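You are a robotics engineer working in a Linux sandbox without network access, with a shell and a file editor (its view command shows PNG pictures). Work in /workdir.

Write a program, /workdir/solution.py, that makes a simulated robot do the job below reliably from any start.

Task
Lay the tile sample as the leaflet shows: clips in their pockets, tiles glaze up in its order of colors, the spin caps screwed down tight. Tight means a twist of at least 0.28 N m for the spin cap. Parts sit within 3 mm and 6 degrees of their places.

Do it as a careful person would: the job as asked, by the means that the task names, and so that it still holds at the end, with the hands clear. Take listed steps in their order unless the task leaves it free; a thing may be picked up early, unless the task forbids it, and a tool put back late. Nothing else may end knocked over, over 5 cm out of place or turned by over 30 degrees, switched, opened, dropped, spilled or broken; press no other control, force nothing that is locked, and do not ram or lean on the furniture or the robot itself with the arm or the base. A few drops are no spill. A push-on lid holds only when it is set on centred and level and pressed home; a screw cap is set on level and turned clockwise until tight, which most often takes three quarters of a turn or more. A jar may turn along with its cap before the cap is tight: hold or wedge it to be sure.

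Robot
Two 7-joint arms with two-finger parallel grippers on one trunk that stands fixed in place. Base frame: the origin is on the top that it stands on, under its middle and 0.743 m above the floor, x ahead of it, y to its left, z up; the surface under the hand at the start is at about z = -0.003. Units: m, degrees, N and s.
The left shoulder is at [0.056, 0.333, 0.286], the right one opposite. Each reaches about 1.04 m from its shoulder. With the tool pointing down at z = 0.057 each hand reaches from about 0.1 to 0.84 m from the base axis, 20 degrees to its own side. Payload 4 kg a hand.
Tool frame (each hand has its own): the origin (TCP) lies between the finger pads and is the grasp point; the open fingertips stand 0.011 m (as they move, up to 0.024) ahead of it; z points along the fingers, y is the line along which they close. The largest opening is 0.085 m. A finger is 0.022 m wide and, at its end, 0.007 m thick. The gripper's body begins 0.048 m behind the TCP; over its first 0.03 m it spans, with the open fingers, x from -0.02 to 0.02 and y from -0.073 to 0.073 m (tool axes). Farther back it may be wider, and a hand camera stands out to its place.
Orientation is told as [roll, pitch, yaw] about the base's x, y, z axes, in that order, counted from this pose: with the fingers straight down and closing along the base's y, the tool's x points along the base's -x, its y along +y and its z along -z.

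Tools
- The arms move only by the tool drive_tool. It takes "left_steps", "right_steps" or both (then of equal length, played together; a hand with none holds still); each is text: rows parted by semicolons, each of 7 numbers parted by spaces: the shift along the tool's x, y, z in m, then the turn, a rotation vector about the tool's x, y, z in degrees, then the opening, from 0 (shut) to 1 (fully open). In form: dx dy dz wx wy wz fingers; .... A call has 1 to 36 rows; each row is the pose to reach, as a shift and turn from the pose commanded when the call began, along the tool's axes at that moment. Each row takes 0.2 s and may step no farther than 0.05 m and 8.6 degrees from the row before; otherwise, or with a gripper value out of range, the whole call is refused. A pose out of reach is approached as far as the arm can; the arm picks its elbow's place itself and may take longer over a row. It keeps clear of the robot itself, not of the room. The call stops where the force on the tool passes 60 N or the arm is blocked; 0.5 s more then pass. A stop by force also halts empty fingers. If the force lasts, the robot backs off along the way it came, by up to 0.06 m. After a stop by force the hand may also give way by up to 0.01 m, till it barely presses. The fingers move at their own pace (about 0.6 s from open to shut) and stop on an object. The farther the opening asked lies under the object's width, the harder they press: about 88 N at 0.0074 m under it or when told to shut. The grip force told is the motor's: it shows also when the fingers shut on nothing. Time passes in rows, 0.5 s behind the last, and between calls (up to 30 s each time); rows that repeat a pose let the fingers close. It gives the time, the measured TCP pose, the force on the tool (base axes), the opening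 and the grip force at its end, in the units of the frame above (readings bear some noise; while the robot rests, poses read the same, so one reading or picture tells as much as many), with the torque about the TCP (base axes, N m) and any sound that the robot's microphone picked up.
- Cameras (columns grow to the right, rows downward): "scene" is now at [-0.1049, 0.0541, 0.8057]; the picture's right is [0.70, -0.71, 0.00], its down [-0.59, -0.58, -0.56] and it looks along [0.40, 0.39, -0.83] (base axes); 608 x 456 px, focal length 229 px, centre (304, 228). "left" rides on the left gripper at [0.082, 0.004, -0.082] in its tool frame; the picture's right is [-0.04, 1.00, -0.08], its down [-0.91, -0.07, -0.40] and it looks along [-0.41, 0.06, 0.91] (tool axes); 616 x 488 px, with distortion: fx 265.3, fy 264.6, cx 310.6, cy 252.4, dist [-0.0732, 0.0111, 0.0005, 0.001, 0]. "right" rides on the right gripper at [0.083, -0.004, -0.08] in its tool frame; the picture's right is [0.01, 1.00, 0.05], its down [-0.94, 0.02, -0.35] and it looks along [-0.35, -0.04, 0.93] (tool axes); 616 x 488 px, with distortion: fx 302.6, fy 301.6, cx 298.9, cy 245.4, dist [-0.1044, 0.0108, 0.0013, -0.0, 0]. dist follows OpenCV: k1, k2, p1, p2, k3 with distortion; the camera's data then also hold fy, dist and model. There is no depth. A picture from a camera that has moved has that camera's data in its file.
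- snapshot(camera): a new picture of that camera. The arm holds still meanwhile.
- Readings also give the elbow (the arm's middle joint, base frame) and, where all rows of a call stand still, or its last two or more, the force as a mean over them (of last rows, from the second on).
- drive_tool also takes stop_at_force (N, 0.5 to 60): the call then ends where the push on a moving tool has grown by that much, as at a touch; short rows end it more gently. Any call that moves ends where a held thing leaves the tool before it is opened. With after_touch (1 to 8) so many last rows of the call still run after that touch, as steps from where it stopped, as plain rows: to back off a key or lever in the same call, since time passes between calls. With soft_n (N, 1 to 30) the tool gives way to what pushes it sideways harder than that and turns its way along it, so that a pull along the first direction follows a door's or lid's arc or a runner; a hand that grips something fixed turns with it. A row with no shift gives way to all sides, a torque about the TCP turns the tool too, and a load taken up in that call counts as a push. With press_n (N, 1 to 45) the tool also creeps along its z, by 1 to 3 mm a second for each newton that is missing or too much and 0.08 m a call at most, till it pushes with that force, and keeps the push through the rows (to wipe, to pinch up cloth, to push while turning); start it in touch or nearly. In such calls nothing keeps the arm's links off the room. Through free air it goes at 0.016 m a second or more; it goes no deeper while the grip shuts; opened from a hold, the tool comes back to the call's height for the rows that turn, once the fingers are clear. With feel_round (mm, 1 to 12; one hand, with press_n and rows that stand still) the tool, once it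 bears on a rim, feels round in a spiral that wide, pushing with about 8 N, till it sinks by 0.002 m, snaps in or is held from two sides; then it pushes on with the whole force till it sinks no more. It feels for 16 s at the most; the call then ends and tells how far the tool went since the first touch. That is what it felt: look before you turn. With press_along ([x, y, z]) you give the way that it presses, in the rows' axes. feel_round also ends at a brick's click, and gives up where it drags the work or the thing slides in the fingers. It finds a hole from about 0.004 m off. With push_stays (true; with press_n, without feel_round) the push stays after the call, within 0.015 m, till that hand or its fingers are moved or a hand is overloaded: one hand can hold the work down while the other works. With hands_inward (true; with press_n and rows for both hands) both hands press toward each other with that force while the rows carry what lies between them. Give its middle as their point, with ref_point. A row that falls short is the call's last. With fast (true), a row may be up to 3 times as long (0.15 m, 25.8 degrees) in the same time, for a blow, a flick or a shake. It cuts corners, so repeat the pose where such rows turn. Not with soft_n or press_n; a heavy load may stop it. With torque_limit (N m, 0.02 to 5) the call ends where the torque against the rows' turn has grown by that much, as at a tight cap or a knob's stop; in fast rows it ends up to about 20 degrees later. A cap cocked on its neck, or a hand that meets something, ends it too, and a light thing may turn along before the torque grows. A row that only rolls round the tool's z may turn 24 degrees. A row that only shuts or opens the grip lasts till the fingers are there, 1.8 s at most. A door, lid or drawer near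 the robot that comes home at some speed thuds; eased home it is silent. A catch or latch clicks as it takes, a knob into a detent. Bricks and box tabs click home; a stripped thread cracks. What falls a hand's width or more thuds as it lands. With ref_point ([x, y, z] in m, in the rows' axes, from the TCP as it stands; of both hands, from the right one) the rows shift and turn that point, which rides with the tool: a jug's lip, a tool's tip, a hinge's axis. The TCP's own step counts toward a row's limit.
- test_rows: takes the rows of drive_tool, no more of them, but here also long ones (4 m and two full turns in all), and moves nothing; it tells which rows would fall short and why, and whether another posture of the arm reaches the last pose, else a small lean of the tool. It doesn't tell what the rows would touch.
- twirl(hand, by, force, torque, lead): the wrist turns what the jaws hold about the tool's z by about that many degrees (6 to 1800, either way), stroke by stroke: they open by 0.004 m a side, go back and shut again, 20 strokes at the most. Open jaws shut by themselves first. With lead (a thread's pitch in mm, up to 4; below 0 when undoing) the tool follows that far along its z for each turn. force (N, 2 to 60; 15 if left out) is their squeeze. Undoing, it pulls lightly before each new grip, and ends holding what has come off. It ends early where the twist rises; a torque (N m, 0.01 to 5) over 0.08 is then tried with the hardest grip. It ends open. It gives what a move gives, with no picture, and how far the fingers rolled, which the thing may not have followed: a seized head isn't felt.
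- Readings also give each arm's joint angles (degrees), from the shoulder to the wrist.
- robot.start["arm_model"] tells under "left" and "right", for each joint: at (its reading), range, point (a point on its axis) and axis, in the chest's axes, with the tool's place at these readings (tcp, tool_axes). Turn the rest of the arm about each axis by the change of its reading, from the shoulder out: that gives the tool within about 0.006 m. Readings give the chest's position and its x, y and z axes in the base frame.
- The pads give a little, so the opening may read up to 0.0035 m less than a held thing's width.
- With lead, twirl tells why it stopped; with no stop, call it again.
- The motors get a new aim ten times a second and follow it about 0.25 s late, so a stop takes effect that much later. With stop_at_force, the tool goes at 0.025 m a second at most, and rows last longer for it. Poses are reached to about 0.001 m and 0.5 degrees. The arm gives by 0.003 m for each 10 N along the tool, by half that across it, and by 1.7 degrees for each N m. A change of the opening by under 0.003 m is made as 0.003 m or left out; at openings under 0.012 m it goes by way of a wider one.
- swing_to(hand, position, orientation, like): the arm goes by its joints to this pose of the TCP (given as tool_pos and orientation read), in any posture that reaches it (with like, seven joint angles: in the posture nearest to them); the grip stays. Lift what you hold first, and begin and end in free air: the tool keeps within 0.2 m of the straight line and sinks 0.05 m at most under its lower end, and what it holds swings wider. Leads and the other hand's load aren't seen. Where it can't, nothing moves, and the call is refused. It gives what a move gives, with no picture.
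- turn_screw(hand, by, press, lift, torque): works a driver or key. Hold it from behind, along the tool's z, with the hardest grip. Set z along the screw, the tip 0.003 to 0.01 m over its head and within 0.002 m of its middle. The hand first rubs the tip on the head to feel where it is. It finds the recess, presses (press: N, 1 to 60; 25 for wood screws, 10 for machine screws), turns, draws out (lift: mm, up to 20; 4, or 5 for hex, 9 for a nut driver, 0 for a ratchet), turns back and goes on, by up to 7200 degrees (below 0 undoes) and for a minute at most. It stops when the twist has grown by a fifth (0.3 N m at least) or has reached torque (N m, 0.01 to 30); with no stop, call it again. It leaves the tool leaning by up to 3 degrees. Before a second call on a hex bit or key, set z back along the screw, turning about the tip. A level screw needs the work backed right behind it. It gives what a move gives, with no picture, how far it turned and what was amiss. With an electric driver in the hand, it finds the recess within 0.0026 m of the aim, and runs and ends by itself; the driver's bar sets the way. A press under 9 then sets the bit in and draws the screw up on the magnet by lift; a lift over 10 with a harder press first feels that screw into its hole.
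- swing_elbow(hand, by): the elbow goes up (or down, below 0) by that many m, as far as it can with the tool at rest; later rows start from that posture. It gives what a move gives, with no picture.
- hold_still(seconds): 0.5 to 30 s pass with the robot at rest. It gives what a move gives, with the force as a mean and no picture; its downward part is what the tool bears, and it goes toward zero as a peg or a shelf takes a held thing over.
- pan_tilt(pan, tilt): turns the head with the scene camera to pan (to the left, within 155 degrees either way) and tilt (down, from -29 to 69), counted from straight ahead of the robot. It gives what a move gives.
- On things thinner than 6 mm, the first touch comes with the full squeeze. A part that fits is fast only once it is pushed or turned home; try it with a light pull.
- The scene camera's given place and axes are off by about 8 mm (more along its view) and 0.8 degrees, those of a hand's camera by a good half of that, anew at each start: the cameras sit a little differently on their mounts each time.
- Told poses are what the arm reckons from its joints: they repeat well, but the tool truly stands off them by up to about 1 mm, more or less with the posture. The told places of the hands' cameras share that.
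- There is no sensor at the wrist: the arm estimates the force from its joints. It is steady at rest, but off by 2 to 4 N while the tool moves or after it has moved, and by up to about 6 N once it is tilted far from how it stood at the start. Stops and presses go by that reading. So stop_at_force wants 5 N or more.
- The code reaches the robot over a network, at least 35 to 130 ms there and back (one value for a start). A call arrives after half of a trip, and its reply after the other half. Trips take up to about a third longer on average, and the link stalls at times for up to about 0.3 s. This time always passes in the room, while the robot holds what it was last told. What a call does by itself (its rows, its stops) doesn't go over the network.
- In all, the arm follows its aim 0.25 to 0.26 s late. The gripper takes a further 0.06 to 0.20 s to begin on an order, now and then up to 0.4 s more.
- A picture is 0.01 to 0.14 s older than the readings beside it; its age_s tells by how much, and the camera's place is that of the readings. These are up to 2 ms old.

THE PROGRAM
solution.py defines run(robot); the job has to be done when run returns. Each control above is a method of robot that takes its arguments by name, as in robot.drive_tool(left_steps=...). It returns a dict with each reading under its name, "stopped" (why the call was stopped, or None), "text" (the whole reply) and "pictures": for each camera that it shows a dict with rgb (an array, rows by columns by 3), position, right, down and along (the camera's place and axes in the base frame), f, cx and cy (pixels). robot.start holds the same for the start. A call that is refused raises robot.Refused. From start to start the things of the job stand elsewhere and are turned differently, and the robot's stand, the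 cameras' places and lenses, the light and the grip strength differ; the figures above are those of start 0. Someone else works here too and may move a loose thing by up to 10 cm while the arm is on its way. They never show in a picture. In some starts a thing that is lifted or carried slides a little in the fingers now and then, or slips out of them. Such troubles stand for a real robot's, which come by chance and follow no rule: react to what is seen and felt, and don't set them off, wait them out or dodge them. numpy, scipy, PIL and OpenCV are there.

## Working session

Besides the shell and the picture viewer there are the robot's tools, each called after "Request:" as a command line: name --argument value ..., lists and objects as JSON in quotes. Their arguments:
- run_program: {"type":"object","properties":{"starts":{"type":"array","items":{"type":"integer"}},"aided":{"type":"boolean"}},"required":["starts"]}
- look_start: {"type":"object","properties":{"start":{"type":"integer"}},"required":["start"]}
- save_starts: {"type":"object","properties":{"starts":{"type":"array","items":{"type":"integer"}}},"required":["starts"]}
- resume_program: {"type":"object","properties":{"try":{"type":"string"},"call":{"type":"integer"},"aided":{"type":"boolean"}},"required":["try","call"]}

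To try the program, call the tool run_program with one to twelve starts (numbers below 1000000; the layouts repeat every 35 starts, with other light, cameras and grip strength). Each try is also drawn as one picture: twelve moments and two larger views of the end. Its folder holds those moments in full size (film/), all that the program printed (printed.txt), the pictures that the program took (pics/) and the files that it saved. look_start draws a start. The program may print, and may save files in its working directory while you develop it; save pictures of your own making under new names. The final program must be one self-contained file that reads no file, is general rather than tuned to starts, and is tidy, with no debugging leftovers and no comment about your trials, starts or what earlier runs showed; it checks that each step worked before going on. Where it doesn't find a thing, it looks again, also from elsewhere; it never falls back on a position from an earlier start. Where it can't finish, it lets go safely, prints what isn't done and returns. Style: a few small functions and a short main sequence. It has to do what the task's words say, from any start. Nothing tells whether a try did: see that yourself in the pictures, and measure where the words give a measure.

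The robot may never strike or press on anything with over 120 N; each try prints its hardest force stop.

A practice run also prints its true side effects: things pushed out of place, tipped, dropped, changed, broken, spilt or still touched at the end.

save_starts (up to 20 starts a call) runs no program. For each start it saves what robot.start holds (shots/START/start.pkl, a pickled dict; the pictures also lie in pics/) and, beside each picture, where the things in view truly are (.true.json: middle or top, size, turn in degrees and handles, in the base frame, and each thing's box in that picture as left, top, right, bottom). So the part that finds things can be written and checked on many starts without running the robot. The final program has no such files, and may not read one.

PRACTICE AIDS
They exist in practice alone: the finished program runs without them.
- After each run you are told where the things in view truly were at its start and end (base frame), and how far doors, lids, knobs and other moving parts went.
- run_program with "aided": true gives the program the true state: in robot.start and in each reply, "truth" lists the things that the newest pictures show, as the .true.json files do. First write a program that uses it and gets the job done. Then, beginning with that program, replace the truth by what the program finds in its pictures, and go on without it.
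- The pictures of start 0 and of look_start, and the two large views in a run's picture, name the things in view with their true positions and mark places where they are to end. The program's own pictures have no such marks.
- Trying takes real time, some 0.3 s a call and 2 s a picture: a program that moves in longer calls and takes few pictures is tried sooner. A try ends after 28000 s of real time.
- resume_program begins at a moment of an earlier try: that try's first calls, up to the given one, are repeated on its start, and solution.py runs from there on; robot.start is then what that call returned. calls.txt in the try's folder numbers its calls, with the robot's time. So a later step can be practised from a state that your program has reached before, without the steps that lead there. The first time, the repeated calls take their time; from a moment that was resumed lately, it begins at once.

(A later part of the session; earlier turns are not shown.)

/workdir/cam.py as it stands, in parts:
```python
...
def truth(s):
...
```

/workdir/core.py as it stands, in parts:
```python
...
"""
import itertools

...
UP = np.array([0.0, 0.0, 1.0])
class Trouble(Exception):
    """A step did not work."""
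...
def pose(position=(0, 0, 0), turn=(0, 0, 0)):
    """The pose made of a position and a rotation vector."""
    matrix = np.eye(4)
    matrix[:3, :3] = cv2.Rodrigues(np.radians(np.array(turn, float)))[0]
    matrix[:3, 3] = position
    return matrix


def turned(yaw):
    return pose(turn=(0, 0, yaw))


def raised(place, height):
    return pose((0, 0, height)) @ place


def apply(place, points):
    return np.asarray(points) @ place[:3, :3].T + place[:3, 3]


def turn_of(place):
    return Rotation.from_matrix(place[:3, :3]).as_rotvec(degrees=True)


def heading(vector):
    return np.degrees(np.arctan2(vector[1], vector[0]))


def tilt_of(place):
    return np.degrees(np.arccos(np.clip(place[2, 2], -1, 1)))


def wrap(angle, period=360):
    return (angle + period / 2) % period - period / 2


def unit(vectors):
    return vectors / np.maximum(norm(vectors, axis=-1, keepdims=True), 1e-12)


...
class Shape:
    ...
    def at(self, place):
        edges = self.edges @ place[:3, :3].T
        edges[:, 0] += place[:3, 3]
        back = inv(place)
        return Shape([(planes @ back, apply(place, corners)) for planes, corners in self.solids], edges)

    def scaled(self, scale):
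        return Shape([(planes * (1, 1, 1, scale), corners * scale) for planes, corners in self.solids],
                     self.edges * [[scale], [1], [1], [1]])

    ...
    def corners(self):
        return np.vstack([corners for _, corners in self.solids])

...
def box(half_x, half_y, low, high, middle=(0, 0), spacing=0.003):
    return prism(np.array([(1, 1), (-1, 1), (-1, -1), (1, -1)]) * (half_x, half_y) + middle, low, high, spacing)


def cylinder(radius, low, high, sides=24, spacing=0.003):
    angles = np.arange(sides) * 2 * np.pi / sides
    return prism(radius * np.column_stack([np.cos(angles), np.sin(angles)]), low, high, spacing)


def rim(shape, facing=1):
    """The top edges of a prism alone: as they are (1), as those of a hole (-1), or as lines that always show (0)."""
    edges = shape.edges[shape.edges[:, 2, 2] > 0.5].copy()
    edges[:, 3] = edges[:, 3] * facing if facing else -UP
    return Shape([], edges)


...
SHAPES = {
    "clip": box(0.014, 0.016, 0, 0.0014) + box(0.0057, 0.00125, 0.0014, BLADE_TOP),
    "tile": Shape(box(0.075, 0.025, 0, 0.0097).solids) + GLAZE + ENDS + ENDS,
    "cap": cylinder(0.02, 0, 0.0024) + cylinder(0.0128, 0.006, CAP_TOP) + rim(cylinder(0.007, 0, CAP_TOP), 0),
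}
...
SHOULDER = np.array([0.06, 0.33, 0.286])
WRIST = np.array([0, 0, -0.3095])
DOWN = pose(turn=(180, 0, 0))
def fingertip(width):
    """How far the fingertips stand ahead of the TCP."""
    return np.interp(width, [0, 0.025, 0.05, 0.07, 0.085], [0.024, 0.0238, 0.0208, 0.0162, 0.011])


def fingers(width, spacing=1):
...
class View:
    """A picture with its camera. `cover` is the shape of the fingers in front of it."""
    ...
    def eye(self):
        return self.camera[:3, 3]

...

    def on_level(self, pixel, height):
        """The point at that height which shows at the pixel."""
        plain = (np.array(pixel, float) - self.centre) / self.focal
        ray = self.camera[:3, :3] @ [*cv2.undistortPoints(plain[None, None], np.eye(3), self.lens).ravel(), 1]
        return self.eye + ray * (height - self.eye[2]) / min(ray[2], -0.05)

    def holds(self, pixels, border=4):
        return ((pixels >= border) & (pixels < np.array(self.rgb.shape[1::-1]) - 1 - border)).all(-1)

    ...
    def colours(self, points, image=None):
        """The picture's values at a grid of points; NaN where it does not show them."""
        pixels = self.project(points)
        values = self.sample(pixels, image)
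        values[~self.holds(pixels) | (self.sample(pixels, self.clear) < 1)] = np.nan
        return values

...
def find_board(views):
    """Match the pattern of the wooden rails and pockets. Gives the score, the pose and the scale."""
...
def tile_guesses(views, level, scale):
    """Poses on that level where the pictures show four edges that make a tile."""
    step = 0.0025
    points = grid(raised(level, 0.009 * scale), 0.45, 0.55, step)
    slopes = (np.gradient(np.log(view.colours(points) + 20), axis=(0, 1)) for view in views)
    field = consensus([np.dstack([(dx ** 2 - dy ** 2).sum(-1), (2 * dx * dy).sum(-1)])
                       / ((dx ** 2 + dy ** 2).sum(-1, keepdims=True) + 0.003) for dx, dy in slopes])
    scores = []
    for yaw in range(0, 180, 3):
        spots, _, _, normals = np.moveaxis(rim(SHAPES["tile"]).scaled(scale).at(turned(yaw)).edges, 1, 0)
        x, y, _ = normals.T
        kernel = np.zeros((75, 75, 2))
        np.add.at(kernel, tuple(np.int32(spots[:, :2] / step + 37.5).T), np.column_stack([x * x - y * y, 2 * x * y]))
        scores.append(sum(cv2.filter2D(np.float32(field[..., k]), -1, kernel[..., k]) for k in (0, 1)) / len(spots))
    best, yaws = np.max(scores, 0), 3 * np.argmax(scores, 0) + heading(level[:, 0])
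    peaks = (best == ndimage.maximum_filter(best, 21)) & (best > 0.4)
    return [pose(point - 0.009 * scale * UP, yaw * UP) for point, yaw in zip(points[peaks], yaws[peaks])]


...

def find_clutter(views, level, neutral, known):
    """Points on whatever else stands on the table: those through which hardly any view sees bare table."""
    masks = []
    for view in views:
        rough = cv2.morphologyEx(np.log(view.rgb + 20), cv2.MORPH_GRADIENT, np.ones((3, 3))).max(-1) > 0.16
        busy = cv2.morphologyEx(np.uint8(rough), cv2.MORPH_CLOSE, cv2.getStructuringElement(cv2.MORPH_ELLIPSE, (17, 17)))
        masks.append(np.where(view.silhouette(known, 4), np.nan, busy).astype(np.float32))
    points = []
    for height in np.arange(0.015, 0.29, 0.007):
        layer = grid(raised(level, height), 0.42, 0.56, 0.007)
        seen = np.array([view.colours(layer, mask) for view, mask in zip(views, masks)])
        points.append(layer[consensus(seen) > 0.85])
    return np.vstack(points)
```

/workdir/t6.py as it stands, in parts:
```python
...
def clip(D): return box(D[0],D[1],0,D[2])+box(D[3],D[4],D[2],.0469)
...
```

View /workdir/v/a.png

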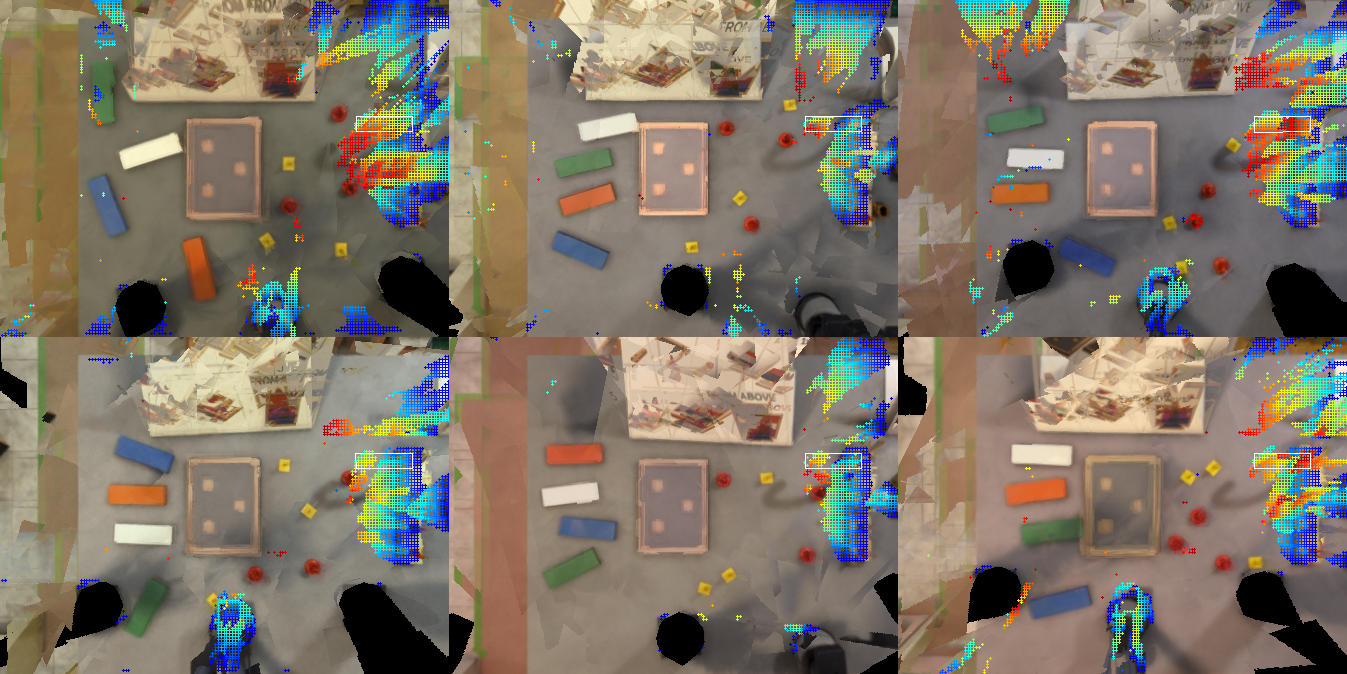

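```bash
cd /workdir && python - <<'EOF'
s=open('src/e_parts.py').read()
s=s.replace('''        spots, _, _, normals = np.moveaxis(rim(SHAPES["tile"]).scaled(scale).at(turned(yaw)).edges, 1, 0)
        x, y, _ = normals.T
''','''        spots, along, _, _ = np.moveaxis(SHAPES["tile"].scaled(scale).at(turned(yaw)).edges, 1, 0)
        x, y, _ = np.cross(along, UP).T
''')
s=s[:s.index('def find_clutter')]+'''def relief(view, neighbours):
    """Points in space on the edges that the view shows, by stereo with views from close beside it."""
    pixels = np.dstack(np.meshgrid(*(np.arange(0, size, 2) for size in view.rgb.shape[1::-1])))
    rays = view.rays(pixels)
    depths = 1 / np.linspace(1.3, 11, 90)

    def detail(source, depth):
        grey = np.log(source.colours(view.eye + depth * rays).sum(-1) + 60)
        return grey - cv2.GaussianBlur(grey, (5, 5), 2)

    own = detail(view, 1)
    costs = [sum(abs(detail(other, depth) - own) for other in neighbours) for depth in depths]
    costs = np.nan_to_num([cv2.GaussianBlur(cost, (7, 7), 2) for cost in costs], nan=9)
    best, least = costs.argmin(0), costs.min(0)
    rival = np.where(abs(np.arange(len(depths))[:, None, None] - best) > 4, costs, 9).min(0)
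    sure = (least + 0.01 < 0.6 * rival) & (least + 0.01 < 1.3 * cv2.GaussianBlur(abs(own), (7, 7), 2))
    points = (view.eye + depths[best, None] * rays)[sure]
    return points[cKDTree(points).query_ball_point(points, 0.01, return_length=True) > 10]


'''
open('src/e_parts.py','w').write(s)
s=open('src/c_view.py').read()
a=s.index('    def on_level'); b=s.index('    def holds')
s=s[:a]+'''    def rays(self, pixels):
        plain = cv2.undistortPoints(((pixels - self.centre) / self.focal).reshape(-1, 1, 2), np.eye(3), self.lens)
        return np.insert(plain.reshape(pixels.shape), 2, 1, axis=-1) @ self.camera[:3, :3].T

'''+s[b:]
open('src/c_view.py','w').write(s)
s=open('src/b_models.py').read()
s+='''@functools.cache
def hand_points(width):
    """Points over the hand's surface in the tool frame, with its wrist and camera."""
    tip = fingertip(width)
    shape = cylinder(0.047, -0.34, -0.08, 14, 0.015) + box(0.022, 0.066 + width / 10, -0.11, -0.046, spacing=0.01)
    shape += box(0.035, 0.026, -0.17, -0.068, (0.078, 0), 0.01)
    for side in (-1, 1):
        shape += box(0.011, 0.0038, tip - 0.038, tip, (0, side * (width / 2 + 0.0038)), 0.0035)
        shape += box(0.021, 0.018, -0.05, tip - 0.036, (0, side * (width / 2 + 0.02)), 0.006)
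    return np.vstack([shape.edges[:, 0], shape.corners()])


'''
open('src/b_models.py','w').write(s)
s=open('src/a_geo.py').read()
s=s.replace("import itertools","import functools\nimport itertools")
open('src/a_geo.py','w').write(s)
EOF
cat > src/f_hand.py <<'EOF'
# ---------------------------------------------------------------- the hand

def stance_of(tool):
    """The pose as the arm sees it: the wrist's bearing and distance from the shoulder's axis, the TCP's height,
    where the camera faces (0 is outward) and the tool's lean. Moves that are straight in these suit the joints."""
    wrist = apply(tool, WRIST) - SHOULDER
    local = turned(-heading(wrist)) @ tool @ DOWN
    lean = unit(np.array([-local[1, 2], local[0, 2], 0])) * tilt_of(local)
    return np.array([heading(wrist), norm(wrist[:2]), tool[2, 3], heading((pose(turn=-lean) @ local)[:, 0]), *lean[:2]])


def tool_at(stance):
    bearing, distance, height, facing, *lean = stance
    tool = pose(SHOULDER, bearing * UP) @ pose((distance, 0, 0), (*lean, 0)) @ turned(facing) @ DOWN @ pose(-WRIST)
    return raised(tool, height - tool[2, 3])


def straight(start, end, step=0.03, turn=8):
    change = inv(start) @ end
    shift, twist = change[:3, 3], turn_of(change)
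    count = int(max(norm(shift) / step, norm(twist) / turn)) + 1
    return [start @ pose(shift * share, twist * share) for share in np.linspace(0, 1, count + 1)[1:]]


def sweep(start, end, bulge=0):
    """Poses from start to end round the shoulder, bulging outward by so much on the way."""
    first, last = stance_of(start), stance_of(end)
    shares = np.linspace(0, 1, int((abs(last - first) / (4, 0.025, 0.025, 6, 5, 5)).max() + abs(bulge) / 0.015) + 2)
    return [tool_at(first + (last - first) * s + np.eye(6)[1] * bulge * np.sin(np.pi * s)) for s in shares[1:]]


def lookout(point, facing, pitch=0):
    """A tool pose for a picture, as near to the point as the arm gets with a slight lean."""
    offset = point - SHOULDER
    rise = offset[2] - WRIST[2]
    distance = np.clip(norm(offset[:2]), 0.265, np.sqrt(0.66 ** 2 - rise ** 2))
    lean = np.clip(np.degrees((distance - norm(offset[:2])) / -WRIST[2]), -20, 10)
    return tool_at([heading(offset), distance, point[2], facing, 0, lean]) @ pose(turn=(0, pitch, 0))


class Hand:
    """The left hand. `aim` is the pose last commanded, `load` the part held and `hold` its pose in the tool frame."""

    def __init__(self, robot):
        self.robot, self.reply = robot, robot.start
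        self.aim, self.opening = self.tool, self.read("width")
        self.mount, self.load, self.hold = np.eye(4), None, np.eye(4)

    def read(self, name):
        return self.reply["left_" + name]

    @property
    def tool(self):
        turn = Rotation.from_euler("xyz", self.read("orientation"), degrees=True).as_rotvec(degrees=True)
        return pose(self.read("tool_pos"), turn) @ turned(180) @ DOWN

    def rows(self, path):
        changes = inv(self.aim) @ np.array(path)
        opening = np.clip(self.opening / 0.085, 0, 1)
        return ";".join(" ".join(f"{value:.5f}" for value in (*c[:3, 3], *turn_of(c), opening)) for c in changes)

    def reaches(self, path):
        try:
            return "fall short" not in self.robot.test_rows(left_steps=self.rows(path))["text"]
        except self.robot.Refused:
            return False

    def drive(self, poses, step=0.045, turn=8, **options):
        """Move through the poses. Tells whether one of the options ended the move; any other stop is a trouble."""
        path = [row for start, end in zip([self.aim, *poses], poses) for row in straight(start, end, step, turn)]
        for first in range(0, len(path), 36):
            rows = path[first:first + 36]
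            self.reply = self.robot.drive_tool(left_steps=self.rows(rows), **options)
            stopped, short = self.reply["stopped"], "out of reach" in self.reply["text"]
            self.aim = self.tool if stopped or short or "press_n" in options else rows[-1]
            if short or (stopped and not options):
                raise Trouble(stopped or "the arm fell short")
            if stopped:
                return True
        return False

    def settle(self, goal, within=0.0004):
        """Move to the goal and correct until the readings agree with it across the table."""
        self.drive([goal], 0.01)
        for _ in range(6):
            error = inv(self.tool) @ goal
            if abs(self.tool - goal)[:2, 3].max() < within and norm(error[:3, 3]) < 0.001 and norm(turn_of(error)) < 0.5:
                break
            self.drive([self.aim @ pose(0.7 * error[:3, 3], 0.7 * turn_of(error))])
            self.aim = goal

    def feel_down(self, depth, step=0.001):
        """Lower the hand until it bears lightly on something, twice at the same height. Tells whether it did."""
        goal, height = raised(self.aim, -depth), np.inf
        while self.drive([goal], step, stop_at_force=6):
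            if self.tool[2, 3] > height - 0.0012:
                return True
            height = self.tool[2, 3]
        return False

    def grip(self, opening):
        self.opening = opening
        self.drive([self.aim])

    def look(self):
        self.reply = self.robot.hold_still(seconds=0.5)
        picture = self.robot.snapshot(camera="left")["pictures"]["left"]
        return View(picture, self.mount, fingers(self.read("width")).at(self.tool))

    def swing(self, side, position, bearing):
        """Bring an arm into its plain posture, elbow up, with the camera to one side."""
        self.reply = self.robot.swing_to(hand=side, position=list(position), orientation=[0, 0, wrap(bearing + 90)],
                                         like=[-bearing, 5, 0, 90, 0, 85, 90])
        self.aim = self.tool


EOF
cat > col2.py <<'EOF'
import pickle
def run(robot):
    h=Hand(robot); log=[]; truth={}
    snap=robot.snapshot
    def look(tag,cam='left'):
        h.reply=robot.hold_still(seconds=.5); r=snap(camera=cam); log.append(dict(r['pictures'][cam],tag=tag,T=h.tool,w=h.read('width')))
        for t in r.get('truth',[]): truth[(t['name'],tuple(t['centre']))]=t
        return View(r['pictures'][cam])
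    up=lambda side:';'.join(f'0 0 {-(.4-robot.start[side+"_tool_pos"][2])*k/6:.4f} 0 0 0 1' for k in range(1,7))
    robot.drive_tool(left_steps=up('left'),right_steps=up('right'))
    h.swing('right',(.2,-.62,.4),-64)
    q,B,s=find_board([look('scene','scene')]); print(q)
    T=lookout(B[:3,3]*(1,1,0)+.4*UP,-90); h.swing('left',T[:3,3],stance_of(T)[0])
    spots=[(.1,0),(.1,.26),(-.15,.26),(-.12,0),(-.1,-.24),(.1,-.26)]
    def visit(T,tag):
        p=sweep(h.aim,T)
        if not h.reaches(p[::-3][::-1]): print('skip',T[:3,3]); return
        h.drive(p); look(tag)
        if tag=='survey':
            for d in((.03,0,0),(0,.03,0)): h.drive([T@pose(d)]); look('side')
    for f,S in((-80,spots),(80,spots[::-1])):
        for x,y in S: visit(lookout(apply(B,(x,y,.33)),f),'survey')
    for f,t,z in((80,0,.2),(80,0,.1),(60,20,.12),(80,-20,.14),(0,0,.13),(-80,-20,.14),(-60,20,.12),(-80,0,.1)):
        visit(lookout(apply(B,(0,0,z)),f,t),'calib')
    h.opening=.03
    h.drive(sweep(h.aim,pose((.17,.05,.56),(0,0,-80))@DOWN)); robot.pan_tilt(pan=10,tilt=30); look('self','scene')
    h.drive(sweep(h.aim,pose((.17,.05,.56),(0,0,-170))@DOWN)); look('self','scene')
    pickle.dump(dict(views=log,truth=list(truth.values())),open('data.pkl','wb'))
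EOF
cat src/[a-f]_*.py > core.py; cat core.py col2.py > solution.py
```

```text
(no output)
```

Request:
run_program --starts '[54,59,67]' --aided true

```text
start 54: the program crashed; ended at 157 s after 158 calls; force stops 0; side effects: none; picture: runs/018_start54/film.png
truly, at the start (base frame, m): green sample tile middle [0.424, 0.39, 0.0], turned -74.0 degrees; white sample tile middle [0.332, 0.332, 0.0], turned -88.0 degrees; orange sample tile middle [0.244, 0.362, 0.0], turned 97.0 degrees; blue sample tile middle [0.1, 0.187, 0.0], turned -111.0 degrees; leveling clip middle [0.199, -0.012, 0.017], turned 115.0 degrees; leveling clip middle [0.091, -0.05, 0.017], turned -79.0 degrees; leveling clip middle [0.405, -0.155, 0.017], turned 147.0 degrees; spin cap middle [0.287, -0.102, 0.007], turned 18.0 degrees; spin cap middle [0.105, -0.148, 0.007], turned 165.0 degrees; spin cap middle [0.21, -0.076, 0.007], turned 110.0 degrees; tile leaflet middle [0.601, 0.071, 0.127], turned -84.0 degrees; gooseneck spout middle [0.466, -0.274, 0.103], turned -175.0 degrees; soap pump middle [0.367, -0.315, 0.04], turned -155.0 degrees; blue valve cartridge middle [0.306, -0.342, 0.034], turned -85.0 degrees
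truly, at the end (base frame, m): green sample tile middle [0.424, 0.39, 0.0], turned -74.0 degrees; white sample tile middle [0.332, 0.332, 0.0], turned -88.0 degrees; orange sample tile middle [0.244, 0.362, 0.0], turned 97.0 degrees; blue sample tile middle [0.1, 0.187, 0.0], turned -111.0 degrees; leveling clip middle [0.199, -0.012, 0.017], turned 115.0 degrees; leveling clip middle [0.091, -0.05, 0.017], turned -79.0 degrees; leveling clip middle [0.405, -0.155, 0.017], turned 147.0 degrees; spin cap middle [0.287, -0.102, 0.007], turned 18.0 degrees; spin cap middle [0.105, -0.148, 0.007], turned 165.0 degrees; spin cap middle [0.21, -0.076, 0.007], turned 110.0 degrees; bonnet nut middle [0.318, -0.443, 0.003], turned -77.0 degrees
0.8548483
Traceback (most recent call last):
  File "solution.py", line 725, in run
    h.drive(sweep(h.aim,pose((.17,.05,.56),(0,0,-80))@DOWN)); robot.pan_tilt(pan=10,tilt=30); look('self','scene')
    ~~~~~~~^^^^^^^^^^^^^^^^^^^^^^^^^^^^^^^^^^^^^^^^^^^^^^^^^
  File "solution.py", line 660, in drive
    raise Trouble(stopped or "the arm fell short")
<run_path>.Trouble: the arm fell short

start 59: the program crashed; ended at 77 s after 83 calls; force stops 0; side effects: none; picture: runs/018_start59/film.png
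truly, at the start (base frame, m): green sample tile middle [0.061, 0.207, -0.001], turned -30.0 degrees; white sample tile middle [0.243, 0.214, -0.001], turned 88.0 degrees; orange sample tile middle [0.34, 0.229, -0.001], turned -91.0 degrees; blue sample tile middle [0.438, 0.212, -0.001], turned 69.0 degrees; leveling clip middle [0.411, -0.135, 0.016], turned -96.0 degrees; leveling clip middle [0.078, 0.041, 0.016], turned -42.0 degrees; leveling clip middle [0.298, -0.196, 0.016], turned -37.0 degrees; spin cap middle [0.159, -0.203, 0.007], turned 98.0 degrees; spin cap middle [0.142, -0.062, 0.007], turned -66.0 degrees; spin cap middle [0.379, -0.295, 0.007], turned 177.0 degrees; tile leaflet middle [0.584, 0.001, 0.122], turned -87.0 degrees; gooseneck spout middle [0.421, -0.387, 0.102], turned 180.0 degrees; soap pump middle [0.318, -0.419, 0.04], turned -160.0 degrees; blue valve cartridge middle [0.256, -0.44, 0.034], turned -90.0 degrees
truly, at the end (base frame, m): green sample tile middle [0.061, 0.207, -0.001], turned -30.0 degrees; white sample tile middle [0.243, 0.214, -0.001], turned 88.0 degrees; orange sample tile middle [0.34, 0.229, -0.001], turned -91.0 degrees; blue sample tile middle [0.438, 0.212, -0.001], turned 69.0 degrees; leveling clip middle [0.411, -0.135, 0.016], turned -96.0 degrees; leveling clip middle [0.078, 0.041, 0.016], turned -42.0 degrees; leveling clip middle [0.298, -0.196, 0.016], turned -37.0 degrees; spin cap middle [0.159, -0.203, 0.007], turned 98.0 degrees; spin cap middle [0.142, -0.062, 0.007], turned -66.0 degrees; spin cap middle [0.379, -0.295, 0.007], turned 177.0 degrees; gooseneck spout middle [0.421, -0.387, 0.102], turned 180.0 degrees; soap pump middle [0.318, -0.419, 0.04], turned -160.0 degrees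; blue valve cartridge middle [0.256, -0.44, 0.034], turned -90.0 degrees; red valve cartridge middle [0.196, -0.44, 0.034], turned -90.0 degrees; bonnet nut middle [0.27, -0.557, 0.003], turned -101.0 degrees
0.90031207
Traceback (most recent call last):
  File "solution.py", line 721, in run
    for x,y in S: visit(lookout(apply(B,(x,y,.33)),f),'survey')
                  ~~~~~^^^^^^^^^^^^^^^^^^^^^^^^^^^^^^^^^^^^^^^^
  File "solution.py", line 719, in visit
    for d in((.03,0,0),(0,.03,0)): h.drive([T@pose(d)]); look('side')
                                   ~~~~~~~^^^^^^^^^^^^^
  File "solution.py", line 660, in drive
    raise Trouble(stopped or "the arm fell short")
<run_path>.Trouble: the arm fell short

start 67: the program crashed; ended at 173 s after 158 calls; force stops 0; side effects: none; picture: runs/018_start67/film.png
truly, at the start (base frame, m): green sample tile middle [0.26, 0.582, 0.002], turned 111.0 degrees; white sample tile middle [0.441, 0.568, 0.002], turned 92.0 degrees; orange sample tile middle [0.539, 0.549, 0.002], turned -94.0 degrees; blue sample tile middle [0.353, 0.532, 0.002], turned -101.0 degrees; leveling clip middle [0.435, 0.078, 0.019], turned 178.0 degrees; leveling clip middle [0.177, 0.259, 0.019], turned -24.0 degrees; leveling clip middle [0.204, 0.195, 0.019], turned 29.0 degrees; spin cap middle [0.385, -0.045, 0.01], turned 128.0 degrees; spin cap middle [0.44, 0.186, 0.01], turned 142.0 degrees; spin cap middle [0.236, -0.001, 0.01], turned -170.0 degrees; gooseneck spout middle [0.461, -0.093, 0.105], turned 175.0 degrees; soap pump middle [0.355, -0.116, 0.042], turned -165.0 degrees; blue valve cartridge middle [0.291, -0.131, 0.036], turned -95.0 degrees; red valve cartridge middle [0.232, -0.125, 0.036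], turned -95.0 degrees; tile leaflet middle [0.629, 0.195, 0.125], turned -98.0 degrees
truly, at the end (base frame, m): green sample tile middle [0.26, 0.582, 0.002], turned 111.0 degrees; white sample tile middle [0.441, 0.568, 0.002], turned 92.0 degrees; orange sample tile middle [0.539, 0.549, 0.002], turned -94.0 degrees; blue sample tile middle [0.353, 0.532, 0.002], turned -101.0 degrees; leveling clip middle [0.435, 0.078, 0.019], turned 178.0 degrees; leveling clip middle [0.177, 0.259, 0.019], turned -24.0 degrees; leveling clip middle [0.204, 0.195, 0.019], turned 29.0 degrees; spin cap middle [0.385, -0.045, 0.01], turned 128.0 degrees; spin cap middle [0.44, 0.186, 0.01], turned 142.0 degrees; spin cap middle [0.236, -0.001, 0.01], turned -170.0 degrees; spout ring middle [0.195, -0.664, 0.008], turned -95.0 degrees; trim bell middle [0.285, -0.673, 0.015], turned -95.0 degrees; trim bell middle [0.374, -0.682, 0.015], turned -95.0 degrees
0.8717533
Traceback (most recent call last):
  File "solution.py", line 725, in run
    h.drive(sweep(h.aim,pose((.17,.05,.56),(0,0,-80))@DOWN)); robot.pan_tilt(pan=10,tilt=30); look('self','scene')
    ~~~~~~~^^^^^^^^^^^^^^^^^^^^^^^^^^^^^^^^^^^^^^^^^^^^^^^^^
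  File "solution.py", line 660, in drive
    raise Trouble(stopped or "the arm fell short")
<run_path>.Trouble: the arm fell short
```

```bash
cd /workdir && ls && cat src/a_geo.py src/b_models.py
```

```text
M1.pkl
boards.pkl
cam.py
col.py
col2.py
core.py
data
dbg.py
ds.py
dump.py
e1.py
e2.py
e3.py
e4.py
fit0.py
lib0.py
lib1.py
m1.py
mont.py
o1
o2
pics
pr.sh
runs
shots
solution.py
src
start0
t1.py
t10.py
t2.py
t3.py
t4.py
t5.py
t6.py
t7.py
t8.py
t9.py
tab.py
v
"""Lay the tile sample: clips into their pockets, tiles in the leaflet's order, spin caps tight.

The left hand does the work. Its camera is calibrated on the board, every part is measured by
fitting its outline to the pictures, and every step is checked by touch and by sight.
Lengths are in metres, angles in degrees; poses are 4 x 4 matrices in the base frame.
"""
import functools
import itertools

import cv2
import numpy as np
from numpy.linalg import inv, norm
from scipy import ndimage
from scipy.optimize import linear_sum_assignment, minimize
from scipy.spatial import cKDTree
from scipy.spatial.transform import Rotation

UP = np.array([0.0, 0.0, 1.0])


class Trouble(Exception):
    """A step did not work."""


# ---------------------------------------------------------------- poses and shapes

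def pose(position=(0, 0, 0), turn=(0, 0, 0)):
    """The pose made of a position and a rotation vector."""
    matrix = np.eye(4)
    matrix[:3, :3] = cv2.Rodrigues(np.radians(np.array(turn, float)))[0]
    matrix[:3, 3] = position
    return matrix


def turned(yaw):
    return pose(turn=(0, 0, yaw))


def raised(place, height):
    return pose((0, 0, height)) @ place


def apply(place, points):
    return np.asarray(points) @ place[:3, :3].T + place[:3, 3]


def turn_of(place):
    return Rotation.from_matrix(place[:3, :3]).as_rotvec(degrees=True)


def heading(vector):
    return np.degrees(np.arctan2(vector[1], vector[0]))


def tilt_of(place):
    return np.degrees(np.arccos(np.clip(place[2, 2], -1, 1)))


def wrap(angle, period=360):
    return (angle + period / 2) % period - period / 2


def unit(vectors):
    return vectors / np.maximum(norm(vectors, axis=-1, keepdims=True), 1e-12)


def grid(frame, half_x, half_y, step):
    """Points in the frame's x-y plane, x along the rows and y along the columns."""
    x, y = np.meshgrid(*(np.arange(-round(h / step), round(h / step) + 1) * step for h in (half_x, half_y)), indexing="ij")
    return apply(frame, np.dstack([x, y, 0 * x]))


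class Shape:
    """Convex solids, each as planes and corners, and points along the edges. A row of `edges`
    holds a point, the edge's direction and the normals of the two faces that meet there."""

    def __init__(self, solids=(), edges=()):
        self.solids = list(solids)
        self.edges = np.reshape(edges, (-1, 4, 3)).astype(float)

    def __add__(self, other):
        return Shape(self.solids + other.solids, np.vstack([self.edges, other.edges]))

    def at(self, place):
        edges = self.edges @ place[:3, :3].T
        edges[:, 0] += place[:3, 3]
        back = inv(place)
        return Shape([(planes @ back, apply(place, corners)) for planes, corners in self.solids], edges)

    def scaled(self, scale):
        return Shape([(planes * (1, 1, 1, scale), corners * scale) for planes, corners in self.solids],
                     self.edges * [[scale], [1], [1], [1]])

    def without_lines(self):
        return Shape(self.solids, self.edges[norm(self.edges[:, 2] + self.edges[:, 3], axis=1) > 0.1])

    def corners(self):
        return np.vstack([corners for _, corners in self.solids])

    def distance(self, points):
        """About how far each point lies outside the shape."""
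        gaps = [(points @ planes[:, :3].T + planes[:, 3]).max(-1) for planes, _ in self.solids]
        return np.min(gaps, axis=0) if gaps else np.ones(points.shape[:-1])

    def hides(self, eye, points, margin):
        """Which points the shape, grown by the margin, hides from the eye."""
        hidden = np.zeros(len(points), bool)
        for planes, _ in self.solids:
            rate = (eye - points) @ planes[:, :3].T + 1e-12
            cut = (margin - points @ planes[:, :3].T - planes[:, 3]) / rate
            hidden |= np.where(rate < 0, cut, 0).max(1) < np.where(rate > 0, cut, 1).min(1)
        return hidden


def edge(start, end, face, other_face, spacing):
    count = max(1, int(norm(end - start) / spacing))
    return [[start + (end - start) * (k + 0.5) / count, unit(end - start), face, other_face]
            for k in range(count)]


def prism(outline, low, high, spacing=0.003):
    """An upright prism over a counter-clockwise convex outline."""
    foot = np.column_stack([outline, np.full(len(outline), low)])
    rise = (high - low) * UP
    sides = unit(np.cross(np.roll(foot, -1, 0) - foot, UP))
    edges = []
    for a, b, side, last in zip(foot, np.roll(foot, -1, 0), sides, np.roll(sides, 1, 0)):
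        edges += edge(a + rise, b + rise, UP, side, spacing) + edge(a, b, -UP, side, spacing)
        edges += edge(a, a + rise, last, side, spacing) if high - low > 2 * spacing else []
    planes = np.vstack([np.column_stack([sides, -(sides * foot).sum(1)]), [0, 0, 1, -high], [0, 0, -1, low]])
    return Shape([(planes, np.vstack([foot, foot + rise]))], edges)


def box(half_x, half_y, low, high, middle=(0, 0), spacing=0.003):
    return prism(np.array([(1, 1), (-1, 1), (-1, -1), (1, -1)]) * (half_x, half_y) + middle, low, high, spacing)


def cylinder(radius, low, high, sides=24, spacing=0.003):
    angles = np.arange(sides) * 2 * np.pi / sides
    return prism(radius * np.column_stack([np.cos(angles), np.sin(angles)]), low, high, spacing)


def rim(shape, facing=1):
    """The top edges of a prism alone: as they are (1), as those of a hole (-1), or as lines that always show (0)."""
    edges = shape.edges[shape.edges[:, 2, 2] > 0.5].copy()
    edges[:, 3] = edges[:, 3] * facing if facing else -UP
    return Shape([], edges)


# ---------------------------------------------------------------- the kit at its nominal size, and the robot

PITCH, RAIL_TOP, POCKET_DEPTH, BOARD_HEIGHT = 0.0537, 0.0036, 0.0022, 0.0147
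TILE_TOP, BLADE_TOP, CAP_TOP = 0.010, 0.0455, 0.026
POCKETS = [(PITCH, 0.04), (0, -0.04), (-PITCH, 0.04)]
SLOTS = [(k * PITCH, 0) for k in (1.5, 0.5, -0.5, -1.5)]
FRAME, BED = box(0.1222, 0.0918, -1, RAIL_TOP, spacing=0.008), box(0.1064, 0.076, -1, RAIL_TOP, spacing=0.008)
HOLLOWS = sum((box(0.0164, 0.0144, -0.01, 0, middle, 0.005) for middle in POCKETS), Shape())
BOARD_LINES = rim(FRAME) + rim(BED, -1) + rim(HOLLOWS, -1) + rim(HOLLOWS.at(pose(-POCKET_DEPTH * UP)))
BOARD = box(0.1222, 0.0918, -BOARD_HEIGHT, RAIL_TOP, spacing=1)
GLAZE = rim(box(0.0746, 0.0246, 0, 0.0097, spacing=0.005), 0)
ENDS = Shape([], GLAZE.edges[abs(GLAZE.edges[:, 1, 1]) > 0.5])
SHAPES = {
    "clip": box(0.014, 0.016, 0, 0.0014) + box(0.0057, 0.00125, 0.0014, BLADE_TOP),
    "tile": Shape(box(0.075, 0.025, 0, 0.0097).solids) + GLAZE + ENDS + ENDS,
    "cap": cylinder(0.02, 0, 0.0024) + cylinder(0.0128, 0.006, CAP_TOP) + rim(cylinder(0.007, 0, CAP_TOP), 0),
}
HUES = {"clip": (53, 18), "cap": (0, 15)}
GLAZES = {"green": (128, 0.35, 1.0), "white": (0, 0, 1.8), "orange": (21, 0.74, 1.5), "blue": (221, 0.53, 1.2)}

BASES = sum((cylinder(0.047, -0.02, 0.33, 8, 1).at(pose((0.06, y, 0))) for y in (0.33, -0.33)), Shape())
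SHOULDER = np.array([0.06, 0.33, 0.286])
WRIST = np.array([0, 0, -0.3095])
DOWN = pose(turn=(180, 0, 0))


def fingertip(width):
    """How far the fingertips stand ahead of the TCP."""
    return np.interp(width, [0, 0.025, 0.05, 0.07, 0.085], [0.024, 0.0238, 0.0208, 0.0162, 0.011])


def fingers(width, spacing=1):
    tip = fingertip(width)
    shape = box(0.025, 0.07, -0.08, -0.04, spacing=spacing)
    for side in (-1, 1):
        shape += box(0.011, 0.004, tip - 0.038, tip, (0, side * (width / 2 + 0.0036)), spacing)
        shape += box(0.02, 0.016, -0.06, tip - 0.025, (0, side * (width / 2 + 0.017)), spacing)
    return shape


@functools.cache
def hand_points(width):
    """Points over the hand's surface in the tool frame, with its wrist and camera."""
    tip = fingertip(width)
    shape = cylinder(0.047, -0.34, -0.08, 14, 0.015) + box(0.022, 0.066 + width / 10, -0.11, -0.046, spacing=0.01)
    shape += box(0.035, 0.026, -0.17, -0.068, (0.078, 0), 0.01)
    for side in (-1, 1):
        shape += box(0.011, 0.0038, tip - 0.038, tip, (0, side * (width / 2 + 0.0038)), 0.0035)
        shape += box(0.021, 0.018, -0.05, tip - 0.036, (0, side * (width / 2 + 0.02)), 0.006)
    return np.vstack([shape.edges[:, 0], shape.corners()])
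```

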